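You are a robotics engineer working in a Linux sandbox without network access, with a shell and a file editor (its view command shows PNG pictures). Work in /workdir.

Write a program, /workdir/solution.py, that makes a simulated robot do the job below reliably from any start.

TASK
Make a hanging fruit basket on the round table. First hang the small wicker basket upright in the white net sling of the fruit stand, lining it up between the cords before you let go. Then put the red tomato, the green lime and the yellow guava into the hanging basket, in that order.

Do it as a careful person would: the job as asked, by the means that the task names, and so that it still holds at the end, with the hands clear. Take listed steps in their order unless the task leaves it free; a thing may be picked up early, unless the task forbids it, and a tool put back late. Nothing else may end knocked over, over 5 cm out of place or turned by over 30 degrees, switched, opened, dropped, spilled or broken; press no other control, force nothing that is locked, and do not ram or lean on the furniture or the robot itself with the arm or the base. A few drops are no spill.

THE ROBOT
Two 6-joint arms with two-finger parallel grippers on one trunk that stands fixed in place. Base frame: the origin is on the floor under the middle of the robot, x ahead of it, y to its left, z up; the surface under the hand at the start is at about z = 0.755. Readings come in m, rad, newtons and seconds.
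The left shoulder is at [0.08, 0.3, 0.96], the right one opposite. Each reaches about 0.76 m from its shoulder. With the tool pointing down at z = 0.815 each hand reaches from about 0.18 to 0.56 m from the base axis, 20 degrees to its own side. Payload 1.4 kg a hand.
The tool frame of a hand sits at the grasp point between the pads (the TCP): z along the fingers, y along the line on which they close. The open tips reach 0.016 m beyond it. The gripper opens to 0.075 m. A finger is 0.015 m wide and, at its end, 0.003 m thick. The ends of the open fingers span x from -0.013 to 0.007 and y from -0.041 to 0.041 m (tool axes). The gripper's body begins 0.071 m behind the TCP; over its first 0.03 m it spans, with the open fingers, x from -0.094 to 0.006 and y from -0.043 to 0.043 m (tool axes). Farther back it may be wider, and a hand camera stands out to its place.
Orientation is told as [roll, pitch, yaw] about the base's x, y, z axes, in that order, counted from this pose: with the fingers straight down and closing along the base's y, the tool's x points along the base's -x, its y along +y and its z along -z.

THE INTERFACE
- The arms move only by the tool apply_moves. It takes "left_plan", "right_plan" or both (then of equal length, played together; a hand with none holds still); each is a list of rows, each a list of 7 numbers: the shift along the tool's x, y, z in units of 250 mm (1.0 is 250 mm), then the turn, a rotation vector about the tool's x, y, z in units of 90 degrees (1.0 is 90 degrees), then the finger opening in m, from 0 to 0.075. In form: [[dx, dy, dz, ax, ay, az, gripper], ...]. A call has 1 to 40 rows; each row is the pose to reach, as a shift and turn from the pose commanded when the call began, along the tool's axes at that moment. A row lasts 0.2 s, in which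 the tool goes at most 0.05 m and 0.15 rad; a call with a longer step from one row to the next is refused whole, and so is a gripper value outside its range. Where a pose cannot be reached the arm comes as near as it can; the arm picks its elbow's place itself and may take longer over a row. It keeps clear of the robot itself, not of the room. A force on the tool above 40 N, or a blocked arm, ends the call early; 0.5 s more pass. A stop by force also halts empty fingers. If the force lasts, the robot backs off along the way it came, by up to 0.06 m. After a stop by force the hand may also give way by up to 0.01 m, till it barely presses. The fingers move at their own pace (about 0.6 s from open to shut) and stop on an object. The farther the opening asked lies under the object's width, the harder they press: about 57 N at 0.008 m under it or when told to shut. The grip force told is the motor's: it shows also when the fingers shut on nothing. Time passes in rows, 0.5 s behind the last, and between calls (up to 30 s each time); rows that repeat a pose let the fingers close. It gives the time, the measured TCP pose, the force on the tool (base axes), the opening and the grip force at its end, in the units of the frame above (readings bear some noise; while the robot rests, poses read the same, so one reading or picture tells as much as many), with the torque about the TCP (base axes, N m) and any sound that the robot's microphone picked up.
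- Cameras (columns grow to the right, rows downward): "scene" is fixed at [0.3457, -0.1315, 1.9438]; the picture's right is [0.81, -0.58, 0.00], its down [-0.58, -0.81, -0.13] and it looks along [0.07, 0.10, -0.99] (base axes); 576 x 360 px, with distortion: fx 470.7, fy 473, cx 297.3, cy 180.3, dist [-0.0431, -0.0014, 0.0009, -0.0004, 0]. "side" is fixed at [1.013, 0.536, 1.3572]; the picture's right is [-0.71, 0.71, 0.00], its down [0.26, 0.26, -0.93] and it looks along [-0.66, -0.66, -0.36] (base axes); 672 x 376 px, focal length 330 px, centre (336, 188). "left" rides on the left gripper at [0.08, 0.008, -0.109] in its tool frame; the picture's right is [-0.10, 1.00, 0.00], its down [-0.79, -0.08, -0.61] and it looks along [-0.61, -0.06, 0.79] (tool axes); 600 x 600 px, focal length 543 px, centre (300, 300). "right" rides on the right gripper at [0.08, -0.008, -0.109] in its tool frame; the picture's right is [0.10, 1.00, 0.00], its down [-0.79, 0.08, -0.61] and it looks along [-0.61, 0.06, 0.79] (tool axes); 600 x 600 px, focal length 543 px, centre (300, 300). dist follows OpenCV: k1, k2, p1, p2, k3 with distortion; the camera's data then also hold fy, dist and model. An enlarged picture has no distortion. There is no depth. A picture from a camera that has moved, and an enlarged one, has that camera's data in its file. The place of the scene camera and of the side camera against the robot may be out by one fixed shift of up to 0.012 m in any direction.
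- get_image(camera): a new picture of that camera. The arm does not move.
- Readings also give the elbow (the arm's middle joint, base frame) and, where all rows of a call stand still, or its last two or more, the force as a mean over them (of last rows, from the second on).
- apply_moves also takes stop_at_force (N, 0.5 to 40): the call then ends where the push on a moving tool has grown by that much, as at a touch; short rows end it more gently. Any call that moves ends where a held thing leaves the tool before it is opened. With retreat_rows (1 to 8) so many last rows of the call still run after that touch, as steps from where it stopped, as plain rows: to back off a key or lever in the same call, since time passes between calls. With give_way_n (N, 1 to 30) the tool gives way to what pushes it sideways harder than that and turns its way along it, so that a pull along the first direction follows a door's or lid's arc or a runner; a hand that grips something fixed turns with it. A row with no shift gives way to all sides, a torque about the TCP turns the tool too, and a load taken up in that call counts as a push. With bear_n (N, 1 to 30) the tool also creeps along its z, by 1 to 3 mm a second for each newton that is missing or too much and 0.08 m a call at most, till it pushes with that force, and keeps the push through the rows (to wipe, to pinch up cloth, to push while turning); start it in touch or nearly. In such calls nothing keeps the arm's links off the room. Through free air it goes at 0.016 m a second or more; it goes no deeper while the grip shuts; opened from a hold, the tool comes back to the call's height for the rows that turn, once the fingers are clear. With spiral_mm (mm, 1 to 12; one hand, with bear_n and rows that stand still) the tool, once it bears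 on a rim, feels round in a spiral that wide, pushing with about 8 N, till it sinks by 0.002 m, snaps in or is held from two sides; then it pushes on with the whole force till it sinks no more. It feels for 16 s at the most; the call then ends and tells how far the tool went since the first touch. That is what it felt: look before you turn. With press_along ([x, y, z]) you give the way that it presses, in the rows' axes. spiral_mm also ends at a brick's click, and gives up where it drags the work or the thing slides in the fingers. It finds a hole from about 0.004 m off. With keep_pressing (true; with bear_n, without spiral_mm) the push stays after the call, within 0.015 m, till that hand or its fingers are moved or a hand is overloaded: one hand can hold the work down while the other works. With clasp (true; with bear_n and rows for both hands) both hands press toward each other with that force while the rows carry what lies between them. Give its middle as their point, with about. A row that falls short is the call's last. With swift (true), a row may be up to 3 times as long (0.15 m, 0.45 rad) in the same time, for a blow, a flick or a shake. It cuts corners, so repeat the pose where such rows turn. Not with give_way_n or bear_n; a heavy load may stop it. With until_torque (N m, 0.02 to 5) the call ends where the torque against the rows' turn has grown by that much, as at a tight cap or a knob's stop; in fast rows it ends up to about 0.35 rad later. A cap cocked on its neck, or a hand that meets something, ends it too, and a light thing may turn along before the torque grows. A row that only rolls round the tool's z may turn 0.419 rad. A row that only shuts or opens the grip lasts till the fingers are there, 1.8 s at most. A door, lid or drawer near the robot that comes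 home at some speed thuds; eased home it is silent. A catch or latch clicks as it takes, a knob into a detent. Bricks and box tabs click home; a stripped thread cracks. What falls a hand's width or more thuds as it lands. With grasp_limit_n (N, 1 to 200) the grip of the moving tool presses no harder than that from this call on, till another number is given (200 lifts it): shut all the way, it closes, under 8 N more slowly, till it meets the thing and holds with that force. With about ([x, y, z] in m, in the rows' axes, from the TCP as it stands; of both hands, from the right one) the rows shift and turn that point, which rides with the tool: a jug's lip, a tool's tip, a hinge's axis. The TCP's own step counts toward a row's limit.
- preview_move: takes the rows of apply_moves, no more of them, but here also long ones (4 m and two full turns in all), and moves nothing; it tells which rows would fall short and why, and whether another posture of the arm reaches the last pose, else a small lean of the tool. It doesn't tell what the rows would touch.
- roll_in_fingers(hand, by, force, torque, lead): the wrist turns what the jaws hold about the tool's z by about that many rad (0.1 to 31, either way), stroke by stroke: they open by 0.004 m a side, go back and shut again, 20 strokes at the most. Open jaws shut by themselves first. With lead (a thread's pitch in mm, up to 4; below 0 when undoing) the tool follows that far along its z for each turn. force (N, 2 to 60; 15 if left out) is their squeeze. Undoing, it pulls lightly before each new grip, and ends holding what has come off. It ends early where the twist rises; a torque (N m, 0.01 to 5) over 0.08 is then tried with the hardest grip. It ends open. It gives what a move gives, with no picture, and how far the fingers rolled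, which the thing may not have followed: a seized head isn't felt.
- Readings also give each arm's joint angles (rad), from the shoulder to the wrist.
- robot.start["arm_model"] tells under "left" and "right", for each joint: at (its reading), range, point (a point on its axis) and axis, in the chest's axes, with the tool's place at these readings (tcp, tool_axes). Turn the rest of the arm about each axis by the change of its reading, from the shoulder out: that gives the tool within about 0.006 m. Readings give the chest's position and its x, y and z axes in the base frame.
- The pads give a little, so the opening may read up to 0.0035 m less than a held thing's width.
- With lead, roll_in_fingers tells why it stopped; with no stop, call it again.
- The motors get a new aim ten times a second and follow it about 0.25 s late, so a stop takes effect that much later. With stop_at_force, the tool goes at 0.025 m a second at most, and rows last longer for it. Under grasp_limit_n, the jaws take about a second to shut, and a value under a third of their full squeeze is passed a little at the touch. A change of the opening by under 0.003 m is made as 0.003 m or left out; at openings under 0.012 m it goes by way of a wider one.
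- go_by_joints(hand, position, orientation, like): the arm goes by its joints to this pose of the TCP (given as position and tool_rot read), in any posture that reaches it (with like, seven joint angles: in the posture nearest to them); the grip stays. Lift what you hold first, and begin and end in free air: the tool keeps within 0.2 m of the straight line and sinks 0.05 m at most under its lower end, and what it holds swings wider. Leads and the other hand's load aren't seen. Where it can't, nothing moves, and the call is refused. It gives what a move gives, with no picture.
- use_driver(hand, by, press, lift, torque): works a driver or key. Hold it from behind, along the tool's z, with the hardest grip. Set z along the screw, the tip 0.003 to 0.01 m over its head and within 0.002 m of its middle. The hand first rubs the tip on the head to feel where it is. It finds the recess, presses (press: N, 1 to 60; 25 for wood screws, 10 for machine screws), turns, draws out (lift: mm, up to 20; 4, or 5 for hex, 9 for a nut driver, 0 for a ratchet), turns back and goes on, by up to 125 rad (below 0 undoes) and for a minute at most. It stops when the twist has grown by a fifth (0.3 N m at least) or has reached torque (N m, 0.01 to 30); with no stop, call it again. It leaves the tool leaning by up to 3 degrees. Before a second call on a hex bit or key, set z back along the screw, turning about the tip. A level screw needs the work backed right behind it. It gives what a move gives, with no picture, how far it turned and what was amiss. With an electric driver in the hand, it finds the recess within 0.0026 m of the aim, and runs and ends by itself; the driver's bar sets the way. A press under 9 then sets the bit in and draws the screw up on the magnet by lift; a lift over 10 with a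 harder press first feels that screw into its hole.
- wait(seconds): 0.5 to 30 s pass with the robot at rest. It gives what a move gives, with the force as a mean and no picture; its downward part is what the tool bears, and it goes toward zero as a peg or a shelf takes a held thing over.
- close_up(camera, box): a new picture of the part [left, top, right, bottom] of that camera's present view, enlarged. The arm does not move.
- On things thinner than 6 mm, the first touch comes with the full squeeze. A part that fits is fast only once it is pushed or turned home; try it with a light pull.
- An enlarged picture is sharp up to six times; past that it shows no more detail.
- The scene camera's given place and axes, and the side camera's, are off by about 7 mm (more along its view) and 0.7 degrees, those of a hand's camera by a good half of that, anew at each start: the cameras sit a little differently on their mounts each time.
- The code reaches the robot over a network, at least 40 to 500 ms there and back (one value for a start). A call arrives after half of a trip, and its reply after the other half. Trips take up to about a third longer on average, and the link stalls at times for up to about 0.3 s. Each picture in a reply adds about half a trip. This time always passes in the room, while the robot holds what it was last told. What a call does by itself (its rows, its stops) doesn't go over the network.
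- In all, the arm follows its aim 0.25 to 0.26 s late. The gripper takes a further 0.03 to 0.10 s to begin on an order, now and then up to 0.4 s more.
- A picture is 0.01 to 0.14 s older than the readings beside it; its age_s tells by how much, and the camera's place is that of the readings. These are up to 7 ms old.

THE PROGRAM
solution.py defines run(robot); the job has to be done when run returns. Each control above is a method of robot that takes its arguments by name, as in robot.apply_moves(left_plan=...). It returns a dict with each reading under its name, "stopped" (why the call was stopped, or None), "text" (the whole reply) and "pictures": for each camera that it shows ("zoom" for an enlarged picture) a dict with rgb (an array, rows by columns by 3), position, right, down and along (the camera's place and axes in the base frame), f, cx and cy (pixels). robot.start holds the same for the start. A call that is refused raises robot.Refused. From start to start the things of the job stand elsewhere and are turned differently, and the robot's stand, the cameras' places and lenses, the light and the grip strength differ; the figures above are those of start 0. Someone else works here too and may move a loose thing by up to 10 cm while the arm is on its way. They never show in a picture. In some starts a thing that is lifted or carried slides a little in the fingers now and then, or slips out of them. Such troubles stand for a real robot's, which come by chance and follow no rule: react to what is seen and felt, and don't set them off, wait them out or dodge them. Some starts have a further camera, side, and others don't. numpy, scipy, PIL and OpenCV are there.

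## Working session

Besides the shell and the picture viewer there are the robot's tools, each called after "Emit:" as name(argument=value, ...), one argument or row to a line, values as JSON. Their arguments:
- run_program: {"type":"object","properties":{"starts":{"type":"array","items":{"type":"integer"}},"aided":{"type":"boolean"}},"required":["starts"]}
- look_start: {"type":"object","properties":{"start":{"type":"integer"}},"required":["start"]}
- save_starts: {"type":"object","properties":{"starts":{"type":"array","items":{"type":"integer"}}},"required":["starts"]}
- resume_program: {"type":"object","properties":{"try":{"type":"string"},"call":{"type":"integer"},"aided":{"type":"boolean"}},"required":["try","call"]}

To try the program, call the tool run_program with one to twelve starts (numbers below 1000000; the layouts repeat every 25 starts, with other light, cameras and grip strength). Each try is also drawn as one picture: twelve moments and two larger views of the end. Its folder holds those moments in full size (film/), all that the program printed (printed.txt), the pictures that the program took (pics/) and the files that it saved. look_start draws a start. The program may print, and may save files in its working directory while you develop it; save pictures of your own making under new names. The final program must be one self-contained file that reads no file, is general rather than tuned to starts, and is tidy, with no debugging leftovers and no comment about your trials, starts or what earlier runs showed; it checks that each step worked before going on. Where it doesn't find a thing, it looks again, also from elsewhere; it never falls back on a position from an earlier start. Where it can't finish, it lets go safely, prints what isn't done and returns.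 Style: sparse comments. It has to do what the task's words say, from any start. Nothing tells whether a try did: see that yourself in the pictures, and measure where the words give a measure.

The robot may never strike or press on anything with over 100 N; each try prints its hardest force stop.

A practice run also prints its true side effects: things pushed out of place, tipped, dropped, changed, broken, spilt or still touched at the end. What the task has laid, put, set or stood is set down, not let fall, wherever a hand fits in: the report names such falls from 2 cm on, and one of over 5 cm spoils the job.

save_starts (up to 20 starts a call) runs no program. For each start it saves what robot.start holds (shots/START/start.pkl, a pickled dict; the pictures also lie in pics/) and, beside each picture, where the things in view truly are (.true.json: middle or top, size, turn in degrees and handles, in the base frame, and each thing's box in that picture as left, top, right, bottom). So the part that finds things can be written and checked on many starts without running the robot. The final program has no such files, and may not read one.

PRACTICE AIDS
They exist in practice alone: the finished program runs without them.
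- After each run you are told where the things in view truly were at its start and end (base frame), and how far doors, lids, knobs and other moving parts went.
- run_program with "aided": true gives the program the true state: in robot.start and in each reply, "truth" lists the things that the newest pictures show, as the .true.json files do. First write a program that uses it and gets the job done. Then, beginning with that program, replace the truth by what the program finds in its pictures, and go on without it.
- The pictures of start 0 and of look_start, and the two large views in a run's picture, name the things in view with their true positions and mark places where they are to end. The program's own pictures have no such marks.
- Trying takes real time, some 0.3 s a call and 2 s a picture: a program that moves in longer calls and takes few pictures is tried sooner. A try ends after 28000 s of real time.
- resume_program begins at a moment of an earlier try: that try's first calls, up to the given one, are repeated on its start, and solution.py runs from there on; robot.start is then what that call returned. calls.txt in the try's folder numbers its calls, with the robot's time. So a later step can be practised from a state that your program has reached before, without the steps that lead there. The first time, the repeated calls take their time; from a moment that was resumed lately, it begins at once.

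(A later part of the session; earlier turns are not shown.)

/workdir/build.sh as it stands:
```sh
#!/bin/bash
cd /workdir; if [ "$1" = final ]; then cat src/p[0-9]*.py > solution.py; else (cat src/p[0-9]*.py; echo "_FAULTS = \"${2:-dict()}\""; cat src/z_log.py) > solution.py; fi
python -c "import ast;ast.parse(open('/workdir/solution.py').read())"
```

```bash
cd /workdir && cat src/p3_find.py src/p4_arms.py
```

```text
# ---------------------------------------------------------------- finding things

# Lowest and highest hue in degrees, and lowest saturation.
COLOURS = {"tomato": (3, 21, 0.6), "lime": (62, 115, 0.42), "guava": (42, 68, 0.5), "basket": (24, 52, 0.4)}
BRIGHT = 0.25


def colour_map(view, name, bright=0.1):
    hue, saturation, value = cv2.split(view.hsv)
    low, high, vivid = COLOURS[name]
    within = np.min([(hue - low) / 4, (high - hue) / 4, (saturation - vivid) / 0.1, 2 * (value / bright - 1)], 0)
    return np.clip(within + 0.5, 0, 1) * view.free


def pale_map(view):
    _, saturation, value = cv2.split(view.hsv)
    return np.clip((0.33 - saturation) / 0.15, 0, 1) * (value > 0.25) * view.free


def best_apart(poses, score, count, least):
    """The best poses, none of which lies close to a better one."""
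    poses, chosen = poses[np.argsort(-score)[:2000]], []
    while len(poses) and len(chosen) < count:
        chosen.append(poses[0])
        poses = poses[np.abs(poses - poses[0]).max((1, 2)) > least]
    return chosen


def mean_over(view, image, poses, points):
    return np.concatenate([view.sample(image, view.project(apply(chunk, points))[0]).mean(1)
                           for chunk in np.array_split(poses, len(poses) // 8000 + 1)])


def stand_guesses(view):
    """Places on the table where pale cords and poles stand over a pale round base."""
    x, y = grid(np.arange(0.35, 0.8, 0.006), np.arange(-0.36, 0.3, 0.006))
    places, pale = frame(p=np.c_[x, y, np.full(len(x), STAND_Z)]), pale_map(view)
    base = np.vstack([ring(r, BASE_HEIGHT, n) for r, n in ((0.035, 5), (0.07, 12))])
    score = mean_over(view, pale, places, base) - mean_over(view, pale, places, ring(0.12, 0, 12))
    places = places[np.argsort(-score)[:700]]
    poses = (places[:, None] @ upright(np.zeros(3), rad(np.arange(0, 360, 4)))).reshape(-1, 4, 4)
    pixel = view.f / norm(view.eye - apply(places[0], SEAT))
    points, directions, radii = (part[::2] for part in stand_outline(view.eye))
    maps, score = view.edges(0.002 * pixel), []
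    for chunk in np.array_split(poses, 20):
        pixels = view.project(apply(chunk, points))[0]
        across = unit(view.project(apply(chunk, points + 1e-3 * directions))[0] - pixels)[..., ::-1] * [-1, 1]
        facing = np.round(np.arctan2(across[..., 1], across[..., 0]) * 8 / np.pi).astype(int) % 8
        sides = [np.clip(pixels + sign * pixel * radii[:, None] * across + 0.5, 0, view.size - 1).astype(int) for sign in (1, -1)]
        edge = sum(maps[facing, at[..., 1], at[..., 0]] for at in sides)
        score.append(edge.mean(1) + 0.2 * view.sample(pale, pixels).mean(1))
    return best_apart(poses, np.concatenate(score), 4, 0.1)


def basket_guesses(view):
    x, y = grid(np.arange(0.2, 0.8, 0.005), np.arange(-0.35, 0.48, 0.005))
    poses = upright(np.c_[x, y, np.full(len(x), TABLE_Z)], 0 * x)
    wicker = colour_map(view, "basket")
    inside = np.vstack([ring(r, RIM_Z, n) for r, n in ((0.025, 6), (0.05, 12), (0.074, 24))])
    score = mean_over(view, wicker, poses, inside) - mean_over(view, wicker, poses, ring(0.1, RIM_Z, 24))
    return best_apart(poses[score > 0.25], score[score > 0.25], 3, 0.04)


def closed_path(gain, stiffness):
    """For each row a column, along the smooth closed path that gains most."""
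    rows, columns = gain.shape
    bend = stiffness * np.subtract.outer(np.arange(columns), np.arange(columns)) ** 2
    total, came_from = np.zeros(columns), []
    for row in np.tile(gain, (3, 1)):
        came_from.append((total - bend).argmax(1))
        total = (total - bend).max(1) + row
    path = [total.argmax()]
    for step in came_from[:0:-1]:
        path.append(step[path[-1]])
    return np.array(path[::-1][rows:2 * rows])


def fruit_edge(view, name, place):
    """Rays along the edge of the smooth patch round the place, and how clear each is."""
    length, width = FRUIT[name]
    middle, depth = view.project(place)
    radii = np.exp(np.arange(-1.3, np.log(1.45 * length / width), 0.02))
    spokes = ring(width / 2 * view.f / depth, 0, 64)[:, None, :2]
    pixels = middle + spokes * radii[:, None]
    outer, inner = (np.log(view.sample(view.rgb, pixels + sign * 0.035 * spokes + sign * 0.7 * unit(spokes)) + 15) for sign in (1, -1))
    step = outer - inner
    contrast = norm(step - 0.6 * step.mean(2, keepdims=True), axis=2)
    shown = view.shows(pixels + 0.06 * spokes)
    edge = shown * contrast ** 2 / (contrast ** 2 + 0.16 ** 2)
    flesh = shown * (view.sample(colour_map(view, name), pixels) - 0.35)
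    crossed = np.cumsum(edge ** 2 * (radii > 0.55) * radii, 1) * 0.1
    gain = np.where(shown, edge + np.minimum(contrast, 0.6), 1.1) + np.cumsum(flesh * radii, 1) * 0.08 - crossed
    path = closed_path(gain, 0.03)
    at = np.arange(64), path
    within = shown & (np.arange(len(radii)) < path[:, None] - 6)
    coloured = (view.sample(colour_map(view, name, BRIGHT), pixels) * within).sum() / max(within.sum(), 1)
    return view.ray((pixels + 1.2 * unit(spokes))[at][shown[at]]), np.clip(4 * coloured - 1.6, 0, 1) * np.clip(2.5 * edge[at][shown[at]], 0, 1)


def fit_fruit(view, name, place, sure, axes):
    *diameters, taper = EGGS[name]
    rays, clear = fruit_edge(view, name, place)
    if len(rays) < 16:
        return frame(axes, place), 0.0
    slack = 0.0012 + 0.5 * norm(place - view.eye) / view.f

    def turned(state):
        return axes @ Rotation.from_euler("ZY", state[3:5]).as_matrix()

    def misses(state):
        squeeze = turned(state) * diameters[1] / diameters
        ways, middle = unit(rays @ squeeze), (state[:3] - view.eye) @ squeeze
        nearest = ways * (ways @ middle)[:, None] - middle
        along = unit(nearest)[:, 0]
        return (norm(nearest, axis=1) - diameters[1] / 2 * (state[5] + taper * along * (1 - along ** 2))) / slack

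    def errors(state):
        forgiven = np.r_[misses(state), state[4] / 0.02]
        return np.r_[0.8 * np.sign(forgiven) * np.sqrt(np.log1p(forgiven ** 2)),
                     np.r_[state[:3] - place, np.sin(state[3])] / sure, (state[5] - 1) / 0.015]

    starts = [(yaw, tilt) for yaw in np.arange(4) * np.pi / 2 for tilt in (0, 0.5)]
    state = min((least_squares(errors, [*place, *start, 1], x_scale=[0.01, 0.01, 0.01, 1, 1, 0.3], max_nfev=30)
                 for start in starts), key=lambda result: result.cost).x
    ways = unit(view.project(view.eye + rays)[0] - view.project(state[:3])[0])
    fitting = clear * (np.abs(misses(state)) < 1.7)
    all_round = 1 - norm(fitting @ ways) / max(fitting.sum(), 1)
    return frame(turned(state), state[:3]), fitting.sum() / max(len(rays), 32) * min(1, 1.4 * all_round)


def find_fruit(view, name, places, sure=(0.05, 0.05, 0.004, 99), axes=np.eye(3)):
    """Pose of the fruit (x along its length) near one of the places, and the share of its edge that fits."""
    length, width = FRUIT[name]
    colour, poses = colour_map(view, name, BRIGHT), frame(p=places)
    core, flesh, around = (ring(r, 0, 16) @ view.pose[:3, :3].T for r in (0.15 * width, 0.38 * width, 0.68 * length))
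    score = mean_over(view, colour, poses, np.vstack([core, flesh])) - 0.6 * mean_over(view, colour, poses, around)
    found = [(frame(axes, places[0]), 0.0)]
    for seed in best_apart(poses[score > 0.25], score[score > 0.25], 3, 0.03):
        pose, quality = fit_fruit(view, name, seed[:3, 3], sure, axes)
        found.append(fit_fruit(view, name, places[norm(places - pose[:3, 3], axis=1).argmin()], sure, axes))
        if found[-1][1] > 0.8:
            break
    return max(found, key=lambda result: result[1])


def table_places(name):
    x, y = grid(np.arange(0.15, 0.85, 0.005), np.arange(-0.42, 0.45, 0.005))
    return np.c_[x, y, np.full(len(x), TABLE_Z + FRUIT[name][1] / 2)]


# ---------------------------------------------------------------- the arms

UPPER_ARM, FOREARM, WRIST_LINK = 0.264, 0.2522, 0.074
LONGEST_REACH = UPPER_ARM + FOREARM - 0.01
TRUNK_EDGE = np.array([0.14, 0.85])
JOINT_LOW = np.array([-2.58, -1.53, 0.035, -1.535, 0.035, -2.06])
JOINT_HIGH = np.array([3.02, 2.06, 3.05, 1.535, 3.1, 2.06])
# Errors of the six joint readings and of the arm's place in the room: at first, and anew between two looks.
FIRST_DOUBT = np.diag(np.r_[rad([1.1, 1.3, 0.9, 2.2, 1.6, 1.6]), 0.014, 0.014, 0.005] ** 2)
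FRESH_DOUBT = np.diag(np.r_[rad([0.3, 0.2, 0.2, 0.4, 0.4, 0.4]), 0.0015, 0.0015, 0.0015] ** 2)
HELD_WIDTH = {"basket": (0.003, 0.018), **{name: (0.6 * width, 0.6 * length + 0.4 * width + 0.006)
                                           for name, (length, width) in FRUIT.items()}}


def posture(side, tool):
    """For tool poses: the joints' angles, axes and places, and the margin of reach."""
    sign = SIDES[side]
    x, y, z = np.moveaxis(tool[..., :3, :3], -1, 0)
    mount, wrist = np.array([0.06, 0.3 * sign, 0.96]), apply(tool, [-0.0435, 0, -0.1666])
    out = unit((wrist - mount) * [1, 1, 0])
    across = np.cross(UP, out)

    def in_plane(angle):
        return np.sin(angle)[..., None] * out + np.cos(angle)[..., None] * UP

    lean = np.arctan2((z * out).sum(-1), z[..., 2]) % (2 * np.pi)
    shoulder, fore_end = mount + 0.02 * out, wrist - WRIST_LINK * in_plane(lean)
    span = fore_end - shoulder
    reach = norm(span, axis=-1)
    bend = np.arccos(np.clip((reach ** 2 - UPPER_ARM ** 2 - FOREARM ** 2) / (2 * UPPER_ARM * FOREARM), -1, 1))
    lift = (np.arctan2((span * out).sum(-1), span[..., 2])
            - np.arctan2(FOREARM * np.sin(bend), UPPER_ARM + FOREARM * np.cos(bend)))
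    swivel = in_plane(lean - np.pi / 2)
    angles = np.stack([-sign * np.arctan2(out[..., 1], out[..., 0]), lift, bend + 0.24, lean - lift - bend - 0.24,
                       np.pi / 2 + sign * np.arcsin(np.clip((z * across).sum(-1), -1, 1)),
                       -sign * np.arctan2((y * swivel).sum(-1), -(x * swivel).sum(-1))], -1)
    axes = np.stack(np.broadcast_arrays(UP, across, across, across, swivel, z), -2)
    places = np.stack(np.broadcast_arrays(mount, shoulder, shoulder + UPPER_ARM * in_plane(lift), fore_end, wrist, wrist), -2)
    free = np.minimum(angles - JOINT_LOW, JOINT_HIGH - angles).min(-1)
    return angles, axes, places, np.minimum(LONGEST_REACH - reach, 0.1 * free)


def link_balls(axes, places):
    elbow, fore_end, wrist = (places[..., k, :] for k in (2, 3, 4))
    links = [(elbow, 0.085), (fore_end, 0.05), (wrist, 0.045), (wrist + 0.06 * axes[..., 4, :], 0.045)]
    links += [(elbow + share * (fore_end - elbow), 0.085 - 0.04 * share) for share in (0.35, 0.7)]
    return np.stack([balls(centre, radius) for centre, radius in links], -2)


def balls(centres, radius):
    centres = np.asarray(centres, float)
    return np.concatenate([centres, np.full(centres.shape[:-1] + (1,), radius)], -1)


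def placed(T, shape):
    centres = apply(T, shape[:, :3])
    return np.concatenate([centres, np.broadcast_to(shape[:, 3:], centres.shape[:-1] + (1,))], -1)


def gripper_balls(opening):
    corners = np.vstack([finger(opening, sign, (0, 0.2, 0.4, 0.6, 0.8, 1)) for sign in (1, -1)]).reshape(-1, 4, 3)
    return np.vstack([balls(corners.reshape(-1, 3), 0.001), balls((corners[:, 1] + corners[:, 3]) / 2, 0.001),
                      balls(list(itertools.product((-0.074, -0.044, -0.014), (-0.025, 0.025), [-0.08])), 0.027),
                      balls([[-0.0435, 0, -0.125]], 0.033), balls([[0.09, 0, -0.127]], 0.02),
                      balls([[0.015, 0, -0.13], [0.05, 0, -0.13]], 0.015)])


def true_mount(view):
    """Where a hand's camera sits, by the open fingers in its picture; the view's pose is in the tool frame."""
    tool, pivot, along = np.eye(4), np.zeros(3), view.pose[:3, 2]
    spread = doubt(pivot, 0.003, 0.005, view.eye)
    spread[:3, :3] += 0.008 ** 2 * np.outer(along, along)
    for _ in range(2):
        tool, quality = fit([view], finger_outline, tool, pivot, spread)
    return inv(tool) @ view.pose if quality > 0.35 else view.pose


class Arm:
    """One arm. Poses are the room's; a Kalman filter tracks the errors that set the readings apart from them."""

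    def __init__(self, robot, side):
        self.robot, self.side = robot, side
        self.errors, self.spread, self.known = np.zeros(9), FIRST_DOUBT, False
        self.read(robot.start)
        self.command, self.grip = self.reading, OPEN
        view = View(robot.start["pictures"][side])
        view.pose = self.told_mount = inv(self.reading) @ view.pose
        self.mount = true_mount(view)
        self.load = None  # the held thing's name and its pose in the hand
        self.way_out = None  # the last pose in free air, while the hand is close to something

    def read(self, reply):
        axes = Rotation.from_euler("xyz", reply[self.side + "_tool_rot"]).as_matrix() @ DOWNWARD
        self.reading, self.opening = frame(axes, reply[self.side + "_position"]), reply[self.side + "_opening"]

    def levers(self, readings, point):
        """How each of the errors shifts and turns the hand at that point."""
        _, axes, places, _ = posture(self.side, readings)
        rows = np.concatenate([np.cross(axes, point[..., None, :] - places), axes], -1)
        rows = np.concatenate([rows, np.broadcast_to(np.eye(3, 6), rows.shape[:-2] + (3, 6))], -2)
        return np.swapaxes(rows, -1, -2)

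    def amended(self, poses, readings, sign):
        twist = sign * self.levers(readings, readings[..., :3, 3]) @ self.errors
        return frame(turn(twist[..., 3:]) @ poses[..., :3, :3], poses[..., :3, 3] + twist[..., :3])

    @property
    def pose(self):
        return self.amended(self.reading, self.reading, 1)

    def as_read(self, poses):
        return self.amended(poses, self.amended(poses, poses, -1), -1)

    def doubt(self, pivot):
        levers = self.levers(self.reading, pivot)
        return levers @ (self.spread + 2 * FRESH_DOUBT) @ levers.T

    def correct(self, by, pivot, shift=3e-4, twist=1e-3):
        """Takes note that the hand stands elsewhere by this much, give or take shift and twist at the pivot."""
        target, before, spread = by @ self.pose, self.errors, self.spread + FRESH_DOUBT
        levers = self.levers(self.reading, pivot)
        gain = spread @ levers.T @ inv(levers @ spread @ levers.T + doubt(pivot, shift, twist))
        for _ in range(3):
            left = target @ inv(self.pose)
            miss = np.r_[apply(left, pivot) - pivot, turn_of(left[:3, :3])]
            self.errors = before + gain @ (miss + levers @ (self.errors - before))
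        self.spread, self.known = spread - gain @ levers @ spread, True

    def body(self, poses, opening):
        """Joint angles, the margin that reach and trunk leave, and the balls of gripper and links."""
        readings, gripper = self.as_read(poses), gripper_balls(opening)
        angles, axes, places, margin = posture(self.side, readings)
        own = placed(readings, gripper)
        trunk = norm(np.maximum(own[..., [0, 2]] - TRUNK_EDGE, 0), axis=-1) - own[..., 3] - 0.018
        links = link_balls(axes, places + (poses - readings)[..., None, :3, 3])
        return angles, np.minimum(margin, trunk.min(-1)), np.concatenate([placed(poses, gripper), links], -2)

    def holds(self, name):
        return HELD_WIDTH[name][0] < self.opening < HELD_WIDTH[name][1]

    def holds_well(self, name):
        return self.holds(name) and (name not in FRUIT or self.opening > FRUIT[name][1] - 0.0055)

    def send(self, commands, **options):
        for start in range(0, len(commands), 40):
            steps = inv(self.command) @ commands[start:start + 40]
            rows = np.c_[steps[:, :3, 3] / 0.25, turn_of(steps[:, :3, :3]) / (np.pi / 2), np.full(len(steps), self.grip)]
            reply = self.robot.apply_moves(**{self.side + "_plan": rows.tolist()}, **options)
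            self.command = self.command @ steps[-1]
            self.read(reply)
            if reply["stopped"] or apart(self.command, self.reading)[0] > 0.035:
                self.command = self.reading
                raise Setback(f"the {self.side} arm was stopped: {reply['stopped'] or 'it fell short'}")
            if self.load and not self.holds(self.load[0]):
                raise Setback(f"the {self.load[0]} slipped from the fingers")

    def follow(self, poses, step):
        stops = [self.command, *(self.as_read(pose) for pose in poses)]
        self.send(np.concatenate([line(a, b, step, 4 * step) for a, b in itertools.pairwise(stops)]))

    def nudge(self, pose, step=0.015):
        """A short straight move that allows for how far the soft joints now rest from their command."""
        lag = np.clip((self.command - self.reading)[:3, 3], [-0.008, -0.008, -0.005], [0.008, 0.008, 0.016])
        sag = np.clip(turn_of(self.command[:3, :3] @ self.reading[:3, :3].T), -0.08, 0.08)
        self.follow([frame(turn(sag) @ pose[:3, :3], pose[:3, 3] + lag)], step)

    def settle(self, pose, within=0.002, tries=3):
        for _ in range(tries):
            distance, angle = apart(pose, self.pose)
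            if distance > within or angle > 10 * within:
                self.nudge(pose)

    def rest(self):
        self.read(self.robot.wait(seconds=1.0))

    def close(self, force):
        self.grip = 0.0
        for _ in range(4):
            before = self.opening
            self.send(np.array([self.command] * 3), grasp_limit_n=force)
            if abs(self.opening - before) < 0.001:
                break

    def open(self, opening):
        self.grip, self.load = min(opening, OPEN), None
        self.send(np.array([self.command] * 2))

    def leave(self):
        way_out, self.way_out = self.way_out, None
        if way_out is not None:
            self.nudge(way_out, 0.012)

    def look(self, *_):
        view = View(self.robot.get_image(camera=self.side)["pictures"][self.side])
        self.reading = view.pose @ inv(self.told_mount)
        view.pose = self.pose @ self.mount
        view.cover_gripper(self.pose, self.opening)
        return view

    def aimed_at(self, target, axes, distance, dip):
        """Poses with these tool axes whose camera has the target that far off, dip above the picture's middle."""
        eye = self.mount[:3, 3] + np.multiply.outer(distance, self.mount[:3, :3] @ unit(np.array([0, -dip, 1])))
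        return frame(axes, target - np.einsum("...ij,...j->...i", axes, eye))


class Camera:
    """A fixed camera, with the correction that brings it into line with the room."""

    def __init__(self, robot, name):
        self.robot, self.name = robot, name
        self.whole, self.fix, self.known = View(robot.start["pictures"][name]), np.eye(4), False

    def correct(self, by, _pivot):
        self.fix, self.known = by @ self.fix, True

    def doubt(self, pivot):
        return doubt(pivot, *((0.002, 0.002) if self.known else (0.014, 0.012)), self.whole.eye)

    def look(self, middle, radius):
        pixel, depth = self.whole.project(apply(inv(self.fix), middle))
        half = np.clip(radius * self.whole.f / depth, 30, self.whole.size[1] / 2) * self.whole.size / self.whole.size[1]
        pixel = np.clip(pixel, half, self.whole.size - half)
        reply = self.robot.close_up(camera=self.name, box=np.round(np.r_[pixel - half, pixel + half]).astype(int).tolist())
        view = View(reply["pictures"]["zoom"])
        view.pose = self.fix @ view.pose
        return view
```

```bash
cd /workdir && cat src/p5_room.py src/p6_see.py src/z_log.py; cat /tmp/ed.py; cat dev.py
```

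```text
# ---------------------------------------------------------------- keeping clear

def basket_balls(around, levels, radius):
    return balls(np.vstack([ring(r, z, around) for r, z in
                            np.linspace((FOOT_R - 0.005, 0.003), (RIM_R - 0.001, RIM_Z), levels)]), radius)


def fruit_balls(name):
    length, width = FRUIT[name]
    return balls(np.outer([-1, 0, 1], [(length - width) / 2, 0, 0]), width / 2)


def stand_balls():
    points, directions, radii = STAND_BARS
    bars = [np.c_[points + along * directions, radii] for along in (-0.006, 0, 0.006)]
    return np.vstack(bars + [balls(ring(r, 0.008, n), 0.01) for r, n in ((0.04, 12), (0.077, 40))])


SHAPES = {"stand": stand_balls(), "basket": basket_balls(72, 10, RIM_TUBE), **{name: fruit_balls(name) for name in FRUIT}}
LOADS = {**SHAPES, "basket": np.vstack([basket_balls(18, 3, 0.007), balls(patch(0.04, 0.02, 0.01), 0.012)])}
HEADROOM = 1.42


def gap(body, obstacle):
    """For each pose of a body, its least distance from the obstacle; both are made of balls."""
    distance, index = cKDTree(obstacle[:, :3]).query(body[..., :3], distance_upper_bound=0.25)
    return (np.minimum(distance, 0.25) - np.append(obstacle[:, 3], 0)[index] - body[..., 3]).min(-1)


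def best(scores, least, what):
    if np.max(scores, initial=-np.inf) < least:
        raise Setback(f"no room to {what}")
    return int(np.argmax(scores))


def loaded(body, poses, load):
    return np.concatenate([body, placed(poses @ load[1], LOADS[load[0]])], -2) if load else body


class Room:
    """Where the things and the arms are, and the ways between them."""

    def __init__(self, arms):
        self.arms, self.things = arms, {}

    def other(self, arm):
        return next(other for other in self.arms if other is not arm)

    def gaps(self, arm, poses, opening, load=None):
        """For tool poses: joint angles, the margin of reach, and the least distance from each thing."""
        joints, margin, body = arm.body(poses, opening)
        body, other = loaded(body, poses, load), self.other(arm)
        found = {name: gap(body, placed(pose, SHAPES[name])) for name, pose in self.things.items()}
        found["arm"] = gap(body, loaded(other.body(other.pose, OPEN)[2], other.pose, other.load)) - 0.03
        found["table"] = (body[..., 2] - body[..., 3]).min(-1) - TABLE_Z
        found["lamp"] = HEADROOM - np.where(body[..., 0] > 0.35, body[..., 2] + body[..., 3], 0).max(-1)
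        return joints, margin, found

    def clearance(self, arm, poses, opening, load=None, **allowed):
        """The least gap, with so much added to those that may be narrow; far below zero where out of reach."""
        reachable = arm.body(poses, opening)[1] > 0.003
        result = np.full(len(poses), -1.0)
        if reachable.any():
            _, margin, gaps = self.gaps(arm, poses[reachable], opening, load)
            result[reachable] = np.min([0.015 + margin] + [value + allowed.get(name, 0) for name, value in gaps.items()], 0)
        return result

    def route(self, arm, goal):
        """Stops on a way to the goal that keeps wide of everything, as far as its two ends allow."""
        def judge(vias):
            stops = [arm.pose, *vias, goal]
            path = np.concatenate([[arm.pose]] + [line(a, b, 0.02, 0.1) for a, b in itertools.pairwise(stops)])
            joints, margin, gaps = self.gaps(arm, path, max(arm.grip, arm.opening), arm.load)
            gaps["table"] = 0.01 + 0.3 * gaps["table"]
            gaps["reach"] = 0.02 + 2 * margin
            if arm.load:  # it stays over the table
                track = (path @ arm.load[1])[:, :2, 3]
                gaps["detour"] = 0.044 - 0.25 * cKDTree(np.linspace(track[0], track[-1])).query(track)[0]
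            room = np.array(list(gaps.values()))
            steps = np.arange(len(path))
            wanted = np.minimum(room[:, :1] + 0.004 * steps, room[:, -1:] + 0.004 * steps[::-1]).clip(None, 0.04)
            strides = np.abs(np.diff(joints, axis=0)).max(1)
            cost = strides.sum() + 0.02 * len(path) + 3000 * (np.maximum(wanted - room, 0) ** 2).sum()
            safe = (room > np.minimum(room[:, [0, -1]].min(1, keepdims=True) - 0.004, 0.015)).all() and strides.max() < 0.6
            return cost + 50 * (not safe), safe, (room > wanted - 0.006).all()

        random = np.random.default_rng(0)
        vias, (cost, safe, wide) = [], judge([])
        thirds = line(arm.pose, goal, 1e-3, 1e-2)
        thirds = thirds[[len(thirds) // 3, 2 * len(thirds) // 3]]
        for attempt in range(600):
            if safe and (wide or attempt > 150):
                return vias + [goal]
            fresh = not vias or attempt % 3 == 0 and (attempt < 60 or not safe)
            size = random.uniform(0.02, 0.12) if fresh else random.uniform(0.005, 0.04)
            common = random.standard_normal(6) + [0, 0, 0.7 * fresh, 0, 0, 0]
            trial = [nudged(via, (common + 0.6 * random.standard_normal(6)) * size * [1, 1, 1, 2, 2, 2], via[:3, 3])
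                     for via in (thirds if fresh else vias)]
            verdict = judge(trial)
            if verdict[0] < cost:
                vias, (cost, safe, wide) = trial, verdict
        raise Setback(f"no clear way for the {arm.side} arm")

    def travel(self, arm, goal):
        arm.follow(self.route(arm, goal), 0.022 if arm.load else 0.032)

    def park(self, arm):
        home = frame(aim(0.0, rad(35)), [0.36, 0.37 * SIDES[arm.side], 1.02])
        if apart(home, arm.pose)[0] > 0.04:
            self.travel(arm, home)

    def face(self, arm, target, distance, heading=None, pitch=0.2, dip=0.3):
        """Takes the hand's camera to where it has the target in the free part of its picture."""
        if heading is None:
            heading = np.arctan2(target[1] - 0.3 * SIDES[arm.side], target[0] - 0.06)
        swings, pitches, far = grid(rad(np.arange(-70, 71, 10)), rad(np.arange(10, 66, 5)), [0.88, 1, 1.12, 1.25])
        poses = arm.aimed_at(target, aim(heading + swings, pitches), far * distance, dip)
        room = self.clearance(arm, poses, max(arm.grip, arm.opening), arm.load, table=-0.02).clip(None, 0.035)
        score = room - 0.01 * np.abs(swings) - 0.008 * np.abs(pitches - pitch) - 0.02 * np.abs(far - 1)
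        pose = poses[best(score, 0, "look")]
        if max(apart(pose, arm.pose) / np.array([0.025, 0.15])) > 1:
            self.travel(arm, pose)


# ---------------------------------------------------------------- keeping track of the things

STAND_MIDDLE, BASKET_MIDDLE = np.array([0.085, 0, 0.22]), np.array([0, 0, 0.035])
CLEAR_FIT, GOOD_FIT, CLEAR_FRUIT = 0.14, 0.22, 0.72


def levelled(pose, z):
    return upright([*pose[:2, 3], z], yaw_of(pose))


class Survey(Room):
    def __init__(self, robot):
        super().__init__([Arm(robot, side) for side in SIDES])
        self.cameras = [Camera(robot, name) for name in ("scene", "side") if name in robot.start["pictures"]]

    @property
    def seat(self):
        return self.things["stand"] @ frame(p=SEAT)

    def aloft(self, name):
        return name in self.things and self.things[name][2, 3] > self.seat[2, 3] - 0.05

    def views(self, middle, radius):
        """Pictures of a part of the room: from the fixed cameras, again with the arms away, then from the hands."""
        for camera in self.cameras:
            yield camera, camera.look(middle, radius)
        idle = [arm for arm in self.arms if not arm.load]
        for arm in idle:
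            self.park(arm)
        for camera in self.cameras:
            yield camera, camera.look(middle, radius)
        for arm in idle:
            for target in (middle, middle + [-0.05, 0.15 * SIDES[arm.side], 0]):
                with contextlib.suppress(Setback):
                    self.face(arm, target, 0.3 + 0.5 * radius)
                    yield arm, arm.look()
            self.park(arm)

    def locate_stand(self):
        known = self.things.get("stand")
        middle, radius = (np.array([0.55, -0.05, 0.93]), 0.33) if known is None else (apply(known, STAND_MIDDLE), 0.24)
        for camera, view in self.views(middle, radius):
            fits = []
            for guess in stand_guesses(view)[:2] + ([] if known is None else [known]):
                pivot = apply(guess, STAND_MIDDLE)
                spread = camera.doubt(pivot) + doubt(pivot, [0.006, 0.006, 0], [0, 0, 0.04])
                fits.append(fit([view], stand_outline, guess, pivot, spread))
            seen, quality = max(fits, key=lambda result: result[1])
            if quality > CLEAR_FIT:
                self.things["stand"] = levelled(seen, STAND_Z)
                if not camera.known:
                    camera.correct(self.things["stand"] @ inv(seen), pivot)
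                return
        raise Setback("the stand is not to be seen")

    def align(self, camera):
        """Corrects a camera's or a hand's place by the stand in its picture; tells whether that showed."""
        stand = self.things["stand"]
        pivot = apply(stand, STAND_MIDDLE)
        view = camera.look(pivot, 0.19)
        for wide in (1, 4):
            spread = wide * camera.doubt(pivot) + doubt(pivot, 0.002, 0.005)
            seen, quality = fit([view], stand_outline, stand, pivot, spread)
            if quality > CLEAR_FIT:
                camera.correct(stand @ inv(seen), pivot)
                return True
        return False

    def face_sling(self, arm, distance=0.4):
        across = yaw_of(self.things["stand"]) % np.pi - np.pi / 2
        self.face(arm, apply(self.seat, [-0.01, 0, 0.025]), distance, across if arm.side == "right" else None)

    def watch(self, arm):
        """Points the hand's camera at the sling and corrects the hand's place by what it shows."""
        for distance in (0.4, 0.36, 0.46):
            self.face_sling(arm, distance)
            if self.align(arm):
                return
            self.locate_stand()
        raise Setback(f"the {arm.side} hand does not see the stand")

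    def sling_views(self, watchers):
        """Pictures of the sling from all sides; they also tell whether the stand has shifted."""
        stand = self.things["stand"]
        pivot = apply(stand, STAND_MIDDLE)
        views = [camera.look(pivot, 0.19) for camera in self.cameras + watchers if camera.known]
        seen, quality = fit(views, stand_outline, stand, pivot, doubt(pivot, [0.003, 0.003, 3e-4], [1e-3, 1e-3, 0.01]))
        if quality < CLEAR_FIT:
            self.locate_stand()
            raise Setback("the stand is not where it was")
        self.things["stand"] = levelled(seen, STAND_Z)
        return views

    def measure_basket(self, views, guess):
        """The basket's pose near the guess; None if it does not show there."""
        pivot, fits = apply(guess, BASKET_MIDDLE), []
        for shift, twist, samples in ((0.005, 0.05, 20000), (0.014, 0.16, 100000)):
            fits.append(fit(views, basket_outline, guess, pivot, doubt(pivot, shift, [twist, twist, 0.01]), samples))
            if fits[-1][1] > GOOD_FIT:
                break
        seen, quality = max(fits, key=lambda result: result[1])
        return seen if quality > CLEAR_FIT else None

    def basket_in_sling(self, watcher):
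        """The basket's pose in the sling, or None. The bare net has a like outline, but not the wicker's colour."""
        views = self.sling_views([watcher])
        basket = self.measure_basket(views, self.things["basket"] if self.aloft("basket") else self.seat)
        if basket is not None:
            wall = SHAPES["basket"][:, :3]
            if max(mean_over(view, colour_map(view, "basket"), basket[None], wall)[0] for view in (views[0], views[-1])) > 0.5:
                return basket
        return None

    def regard_carried(self, arm):
        """Sees how the basket now sits in the hand."""
        expected = shifted(arm.pose @ arm.load[1], -0.01 * UP)
        views = [camera.look(apply(expected, BASKET_MIDDLE), 0.16) for camera in self.cameras if camera.known]
        basket = self.measure_basket(views, expected)
        if basket is not None:
            arm.load = "basket", inv(arm.pose) @ basket

    def locate_basket(self):
        for camera, view in self.views(np.array([0.5, 0.1, 0.8]), 0.33):
            for guess in basket_guesses(view)[:2]:
                pivot = apply(guess, BASKET_MIDDLE)
                seen, quality = fit([view], basket_outline, guess, pivot, camera.doubt(pivot) + doubt(pivot, [0.007, 0.007, 0.002], 0.01))
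                if quality > CLEAR_FIT:
                    self.things["basket"] = levelled(seen, TABLE_Z)
                    return
        raise Setback("the basket is not to be seen")

    def spot_fruit(self, view, names):
        """Takes note of those fruits that the picture shows on the table, and gives their names."""
        if "basket" in self.things:
            view.cover(apply(self.things["basket"], np.vstack([ring(RIM_R + RIM_TUBE, RIM_Z, 24), ring(FOOT_R, 0, 24)])), 2)
        found = []
        for name in names:
            pose, quality = find_fruit(view, name, table_places(name))
            if quality > CLEAR_FRUIT:
                self.things[name] = levelled(pose, TABLE_Z + FRUIT[name][1] / 2)
                found.append(name)
        return found

    def locate_fruit(self, name):
        for _, view in self.views(np.array([0.45, 0.0, 0.78]), 0.33):
            if self.spot_fruit(view, [name]):
                return
        raise Setback(f"the {name} is not to be seen")

    def look_inside(self, names):
        """Takes note of those fruits that show in the hanging basket, and gives their names."""
        basket, found = self.things["basket"], []
        view = self.cameras[0].look(apply(basket, BASKET_MIDDLE), 0.11)
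        for name in names:
            pose, quality = find_fruit(view, name, apply(basket, patch(0.055, 0.003, FLOOR_Z + FRUIT[name][1] / 2)))
            if quality > (0.5 if self.aloft(name) else CLEAR_FRUIT):
                self.things[name] = pose
                found.append(name)
        return found

    def regard_lying(self, arm, name, reach):
        """Finds the fruit under the hand, and corrects the hand's place by it."""
        expected = [*self.things[name][:2, 3], TABLE_Z + FRUIT[name][1] / 2]
        seen, quality = find_fruit(arm.look(), name, expected + patch(reach, 0.004), (0.05, 0.05, 0.01, 99))
        if quality < CLEAR_FRUIT:
            del self.things[name]
            raise Setback(f"the {name} is not where it was")
        in_hand, miss = inv(arm.pose) @ seen, expected - seen[:3, 3]
        moved = norm(miss[:2]) > 0.028
        arm.correct(frame(p=miss), seen[:3, 3], [1, 1, 0.003] if moved else [0.004, 0.004, 0.003], 9)
        self.things[name] = arm.pose @ in_hand

    def regard_held(self, arm):
        """Sees whether the fruit has slid in the fingers. Gives the picture, with the fruit masked."""
        name, in_hand = arm.load
        view, expected = arm.look(), arm.pose @ in_hand
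        down = view.pose[:3, 1]
        places = expected[:3, 3] + np.outer(np.arange(-0.021, 0.022, 0.003), down)
        seen, quality = find_fruit(view, name, places, (0.003, 0.003, 0.003, 0.15), expected[:3, :3])
        slid = (seen - expected)[:3, 3] @ down
        if quality > 0.6 and abs(slid) > 0.008:
            arm.load = name, inv(arm.pose) @ shifted(expected, (slid - 0.003 * np.sign(slid)) * down)
        fruit = placed(arm.pose @ arm.load[1], SHAPES[name])
        view.cover(np.vstack([ball[:3] + ring(ball[3], 0, 16) @ view.pose[:3, :3].T for ball in fruit]), 8)
        return view


# ==== development logging, not part of the final program
import pickle as _pk, traceback as _tb, time as _time
np.set_printoptions(suppress=True, linewidth=200, precision=1)
_L = {'n': 0, 'truth': {}, 'rec': [], 'job': None, 't': 0}
_NM = {'bread basket': 'basket', 'macrame banana stand': 'stand', 'plum tomato': 'tomato', 'lime': 'lime', 'guava': 'guava'}
class _Rec:
    def __init__(s, r): s._r = r; s.start = r.start; s.Refused = r.Refused; s._see(r.start); _L['aided'] = bool(r.start.get('truth'))
    def _see(s, rep):
        for t in rep.get('truth') or []:
            if t['name'] in _NM: _L['truth'][_NM[t['name']]] = t
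        _L['t'] = rep.get('t', _L['t'])
    def __getattr__(s, k):
        def f(**kw):
            rep = getattr(s._r, k)(**kw); _L['n'] += 1; s._see(rep)
            j = _L['job']
            _L['rec'].append({'n': _L['n'], 'call': k, 'kw': {a: b for a, b in kw.items() if 'plan' not in a}, 'truth': dict(_L['truth']),
                              'reply': {a: b for a, b in rep.items() if a not in ('pictures', 'truth')},
                              'things': dict(j.things) if j else {}, 'held': j.holder and (j.holder.side, j.holder.load) if j else None,
                              'arms': {a.side: (a.errors, a.spread, a.command, a.mount) for a in j.arms} if j else {},
                              'fix': {c.name: c.fix for c in j.cameras} if j else {}, 'stack': [x.name for x in _tb.extract_stack() if x.filename.endswith('solution.py')][2:-1]})
            if rep.get('stopped'): _say('STOP', rep['stopped'], '|', rep['text'][:300].replace('\n', ' '))
            return rep
        return f
_U = np.array([-1, 1, 0]) / 2 ** .5; _V = np.array([-1, -1, 0]) / 2 ** .5
def _true_stand():
    t = _L['truth']['stand']; a = rad(t['yaw']); u = np.array([np.cos(a), np.sin(a), 0])
    return upright(np.array(t['centre']) - .062 * u - [0, 0, .18], a)
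def _rel(name, pose):
    j = _L['job']; mid = apply(pose, [0, 0, .0335] if name == 'basket' else [0, 0, 0])
    s = f"{name} {apply(inv(j.things['stand']), mid) * 1e3}" + (f" tilt {np.degrees(tilt_of(pose)):.1f}" if name == 'basket' else f" yaw {np.degrees(yaw_of(pose)):.0f}")
    if name in _L['truth'] and 'stand' in _L['truth']:
        t = _L['truth'][name]; s += f" | true {apply(inv(_true_stand()), t['centre']) * 1e3} tilt {t['tilt']} yaw {t['yaw']}"
    return s
_OUT = open('log.txt', 'w')
def _say(*a): print(f"[{_L['n']} {_L['t']:.0f}s]", *a, file=_OUT, flush=True)
def _wrap(owner, name, after):
    old = owner[name] if isinstance(owner, dict) else getattr(owner, name, None)
    if old is None: return
    def new(*a, **k):
        r = old(*a, **k); after(r, *a, **k); return r
    owner.__setitem__(name, new) if isinstance(owner, dict) else setattr(owner, name, new)
def _fitlog(r, views, shape, guess, pivot, spread, *a):
    if not _L['rec']: return _say(' mount q %.2f' % r[1], r[0][:3, 3] * 1e3)
    _L['rec'][-1].setdefault('fits', []).append((shape.__name__, [v.pose for v in views], guess, pivot, spread, r))
    _say(' fit', shape.__name__[:5], len(views), 'q %.2f' % r[1], 'd', (apply(r[0] @ inv(guess), pivot) - pivot) * 1e3, np.degrees(turn_of(r[0][:3, :3] @ guess[:3, :3].T)), _L['rec'][-1]['kw'].get('camera'))
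_wrap(globals(), 'fit', _fitlog)
def _fruitlog(r, view, name, places, *a, **k):
    _L['rec'][-1].setdefault('fruit', []).append((name, view.pose, places if len(places) < 3000 else None, r, a))
    _say(' fruit', _L['rec'][-1]['kw'].get('camera'), 'q %.2f' % r[1], _rel(name, r[0]) if r[0] is not None and 'stand' in _L['job'].things else name)
_wrap(globals(), 'find_fruit', _fruitlog)
_wrap(Job, '__init__', lambda r, s, robot: _L.__setitem__('job', s))
_wrap(Survey, 'measure_basket', lambda r, *a, **k: _say('measured', _rel('basket', r) if r is not None else None))
_wrap(Arm, 'correct', lambda r, s, by, pivot, *a: _say(' bias', s.side, 'by', (apply(by, pivot) - pivot) * 1e3, np.degrees(s.errors[:6]), s.errors[6:] * 1e3))
def _fing(what):
    return lambda r, s, *a, **k: _say(what, s.side, 'opening', s.opening, 'tcp', apply(inv(_L['job'].things['stand']), s.pose[:3, 3]) * 1e3, 'head %.0f pitch %.0f' % tuple(np.degrees(bearing(s.pose))))
_wrap(Arm, 'close', _fing('close'))
_oldopen = Arm.open
def _open(s, o):
    if s.load and _L.get('aided'):
        s.robot.get_image(camera='scene'); _say('RELEASE', _rel(s.load[0], s.pose @ s.load[1]))
    _oldopen(s, o); _fing('open')(None, s)
Arm.open = _open
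_wrap(Setback, '__init__', lambda r, s, *a: _say('SETBACK', *a))
_run = run
def run(robot):
    try: _run(_Rec(robot))
    except Exception: print(_tb.format_exc()[-900:])
    finally:
        _pk.dump(_L['rec'], open('log.pkl', 'wb'))
        for k, v in _L['job'].things.items():
            if k != 'stand' and 'stand' in _L['job'].things: _say('end', _rel(k, v))
_wrap(Job, 'plan_laying', lambda r, s, arm, steady: _say('plan', apply(inv(s.things['stand']), (r @ arm.load[1])[:3, 3]) * 1e3, 'head %.0f pitch %.0f lean %.0f' % (*np.degrees(bearing(r)), np.degrees(np.arcsin(r[2, 1]))), {k: round(float(v[0]) * 1e3) for k, v in s.gaps(arm, r[None], arm.opening + PLAY)[2].items() if v[0] < .03}))
FAULT = {}
try: FAULT = eval(_FAULTS)
except NameError: pass
_oldhang, _oldrel, _oldlay = Job.hang_basket, Job.release, Job.lay_fruit
def _hang(s, arm):
    if FAULT.get('relocate', 0) > 0: FAULT['relocate'] -= 1; raise Setback('injected')
    _oldhang(s, arm)
def _relz(s, arm):
    if arm.load[0] == 'basket' and FAULT.get('askew') and arm.pose[2, 3] > .9:
        arm.nudge(shifted(arm.pose, s.things['stand'][:3, :3] @ FAULT.pop('askew')), 0.005)
    _oldrel(s, arm)
def _lay(s, arm):
    if FAULT.get('back_' + arm.load[0], 0) > 0: FAULT['back_' + arm.load[0]] -= 1; raise Setback('injected')
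    if FAULT.pop('slip_' + arm.load[0], 0):
        arm.nudge(shifted(arm.pose, -0.03 * UP)); arm.grip = OPEN; arm.send(np.array([arm.command] * 2))
    _oldlay(s, arm)
Job.hang_basket, Job.release, Job.lay_fruit = _hang, _relz, _lay
def sub(f,a,b,n=1):
    f='/workdir/src/'+f; s=open(f).read(); assert s.count(a)>=1,(f,a); open(f,'w').write(s.replace(a,b) if n==0 else s.replace(a,b,n))
def between(f,a,b,new):
    f='/workdir/src/'+f; s=open(f).read(); i=s.index(a); j=s.index(b,i) if b else len(s); open(f,'w').write(s[:i]+new+s[j:])
import numpy as np, cv2, json, pickle, glob, os, time, sys
from PIL import Image
for _f in sorted(glob.glob('src/p[0-9]*.py')): exec(compile(open(_f).read(),_f,'exec'))
np.set_printoptions(suppress=True,linewidth=200,precision=4)
def loadpic(f):
    f=f[:-4] if f.endswith('.png') else f
    p=json.load(open(f+'.json')); p={k:(np.array(v) if isinstance(v,list) else v) for k,v in p.items()}
    p['rgb']=np.array(Image.open(f+'.png').convert('RGB')); return p
U=np.array([-1,1,0])/2**.5; V=np.array([-1,-1,0])/2**.5
def shot_truth(s):
    T={}
    for f in glob.glob(f'shots/{s%25}/pics/*.true.json'):
        for t in json.load(open(f))['things']: T[t['name']]=t
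    return T
def stand_origin(s):
    c=np.array(shot_truth(s)['macrame banana stand']['centre']); return c-0.062*U-[0,0,.18]
def true_stand(s): return upright(stand_origin(s),rad(135))
def mount(side):
    s=SIDES[side]; M=np.array([[-.1*s,.995,0],[-.786,-.079*s,-.613],[-.61,-.061*s,.79]]).T
    return frame(turn(turn_of(M)),[.08,.008*s,-.109])
def overlay(v,items,sc=1):
    im=np.clip(v.rgb,0,255).astype(np.uint8); im[v.free==0]//=2
    im=cv2.resize(im,None,fx=sc,fy=sc,interpolation=cv2.INTER_CUBIC)
    for shape,pose,col in items:
        o=Outline(v,shape,pose,pose[:3,3])
        for s in (1,-1):
            uv=o.pixels+s*o.half[:,None]*o.across
            for a,b in zip((uv-2*o.along+.5)*sc-.5,(uv+2*o.along+.5)*sc-.5): cv2.line(im,tuple(np.clip(np.round(a),-999,9999).astype(int).tolist()),tuple(np.clip(np.round(b),-999,9999).astype(int).tolist()),col,1)
    return im
def sheet(ims,cols,sc=1,labels=None,out='/tmp/m.png'):
    ims=[cv2.resize(i,None,fx=sc,fy=sc,interpolation=cv2.INTER_AREA) for i in ims]
    h=max(i.shape[0] for i in ims); w=max(i.shape[1] for i in ims); W=np.zeros((h*((len(ims)+cols-1)//cols),w*cols,3),np.uint8)
    for k,i in enumerate(ims):
        i=i.copy()
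        if labels: cv2.putText(i,str(labels[k]),(2,12),0,.42,(0,0,0),3); cv2.putText(i,str(labels[k]),(2,12),0,.42,(0,255,255),1)
        W[h*(k//cols):h*(k//cols)+i.shape[0],w*(k%cols):w*(k%cols)+i.shape[1]]=i
    Image.fromarray(W).save(out)
NM={'tomato':'plum tomato','lime':'lime','guava':'guava'}
def fruit_overlay(v,n,places,size=160,**kw):
    place,rays=fruit_edge(v,n,places)
    if place is None: return np.zeros((size,size,3),np.uint8),None,0
    p,q=find_fruit(v,n,places,**kw)
    c,d=v.project(place); r=.05*v.f/d; k=size/(2*r)
    M=np.array([[k,0,size/2-k*c[0]],[0,k,size/2-k*c[1]]])
    im=cv2.warpAffine(np.clip(v.rgb,0,255).astype(np.uint8),M,(size,size),flags=cv2.INTER_CUBIC)
    P=lambda x: tuple(np.round(M@np.r_[v.project(x)[0],1]).astype(int).tolist())
    for ray in rays: cv2.circle(im,P(v.eye+ray),1,(0,255,255),-1)
    if p is not None:
        cv2.line(im,P(apply(p,[-FRUIT[n][0]/2,0,0])),P(apply(p,[FRUIT[n][0]/2,0,0])),(0,0,255),1); cv2.circle(im,P(p[:3,3]),int(FRUIT[n][1]/2*v.f/v.project(p[:3,3])[1]*k),(0,0,255),1)
    return im,p,q
def fruit_overlay(v,n,places,size=160,*a):
    place,rays=fruit_edge(v,n,places)[:2]
    p,q=find_fruit(v,n,places,*a)
    c,d=v.project(place); r=.05*v.f/d; k=size/(2*r)
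    M=np.array([[k,0,size/2-k*c[0]],[0,k,size/2-k*c[1]]])
    im=cv2.warpAffine(np.clip(v.rgb,0,255).astype(np.uint8),M,(size,size),flags=cv2.INTER_CUBIC)
    P=lambda x: tuple(np.round(M@np.r_[v.project(x)[0],1]).astype(int).tolist())
    for ray in rays: cv2.circle(im,P(v.eye+ray),1,(0,255,255),-1)
    if q>0:
        cv2.line(im,P(apply(p,[-FRUIT[n][0]/2,0,0])),P(apply(p,[FRUIT[n][0]/2,0,0])),(0,0,255),1); cv2.circle(im,P(p[:3,3]),int(FRUIT[n][1]/2*v.f/v.project(p[:3,3])[1]*k),(0,0,255),1)
    return im,p,q
def records(run):
    rec=pickle.load(open(run+'/log.pkl','rb'))
    pics=[f for f in sorted(glob.glob(run+'/pics/*.png')) if not os.path.basename(f).startswith('000')]
    k=0; last={}
    for r in rec:
        if r['call'] in('get_image','close_up'): r['pic']=pics[k] if k<len(pics) else None; k+=1
        last.update({a:b for a,b in r['reply'].items() if 'opening' in a}); r['openings']=dict(last)
    return rec
def rec_view(r,pose):
    v=View(loadpic(r['pic'])); v.pose=pose; cam=r['kw']['camera']
    if cam in SIDES: v.cover_gripper(pose@inv(mount(cam)),r['openings'].get(cam+'_opening',.075))
    return v
def rec_stand(r):
    t=r['truth']['stand']; a=rad(t['yaw']); u=np.array([np.cos(a),np.sin(a),0]); return upright(np.array(t['centre'])-.062*u-[0,0,.18],a)

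def fruit_overlay(v,n,places,size=160,*a):
    p,q=find_fruit(v,n,places,*a)
    place=places[norm(places-p[:3,3],axis=1).argmin()]; rays,clear=fruit_edge(v,n,place)
    c,d=v.project(place); r=.05*v.f/d; k=size/(2*r)
    M=np.array([[k,0,size/2-k*c[0]],[0,k,size/2-k*c[1]]])
    im=cv2.warpAffine(np.clip(v.rgb,0,255).astype(np.uint8),M,(size,size),flags=cv2.INTER_CUBIC)
    P=lambda x: tuple(np.round(M@np.r_[v.project(x)[0],1]).astype(int).tolist())
    for ray,cl in zip(rays,clear): cv2.circle(im,P(v.eye+ray),1,(0,255,255) if cl>.6 else (255,255,255),-1)
    if q>0:
        cv2.line(im,P(apply(p,[-FRUIT[n][0]/2,0,0])),P(apply(p,[FRUIT[n][0]/2,0,0])),(0,0,255),1)
    return im,p,q
```

```bash
cd /workdir && ./build.sh
```

```text
(no output)
```

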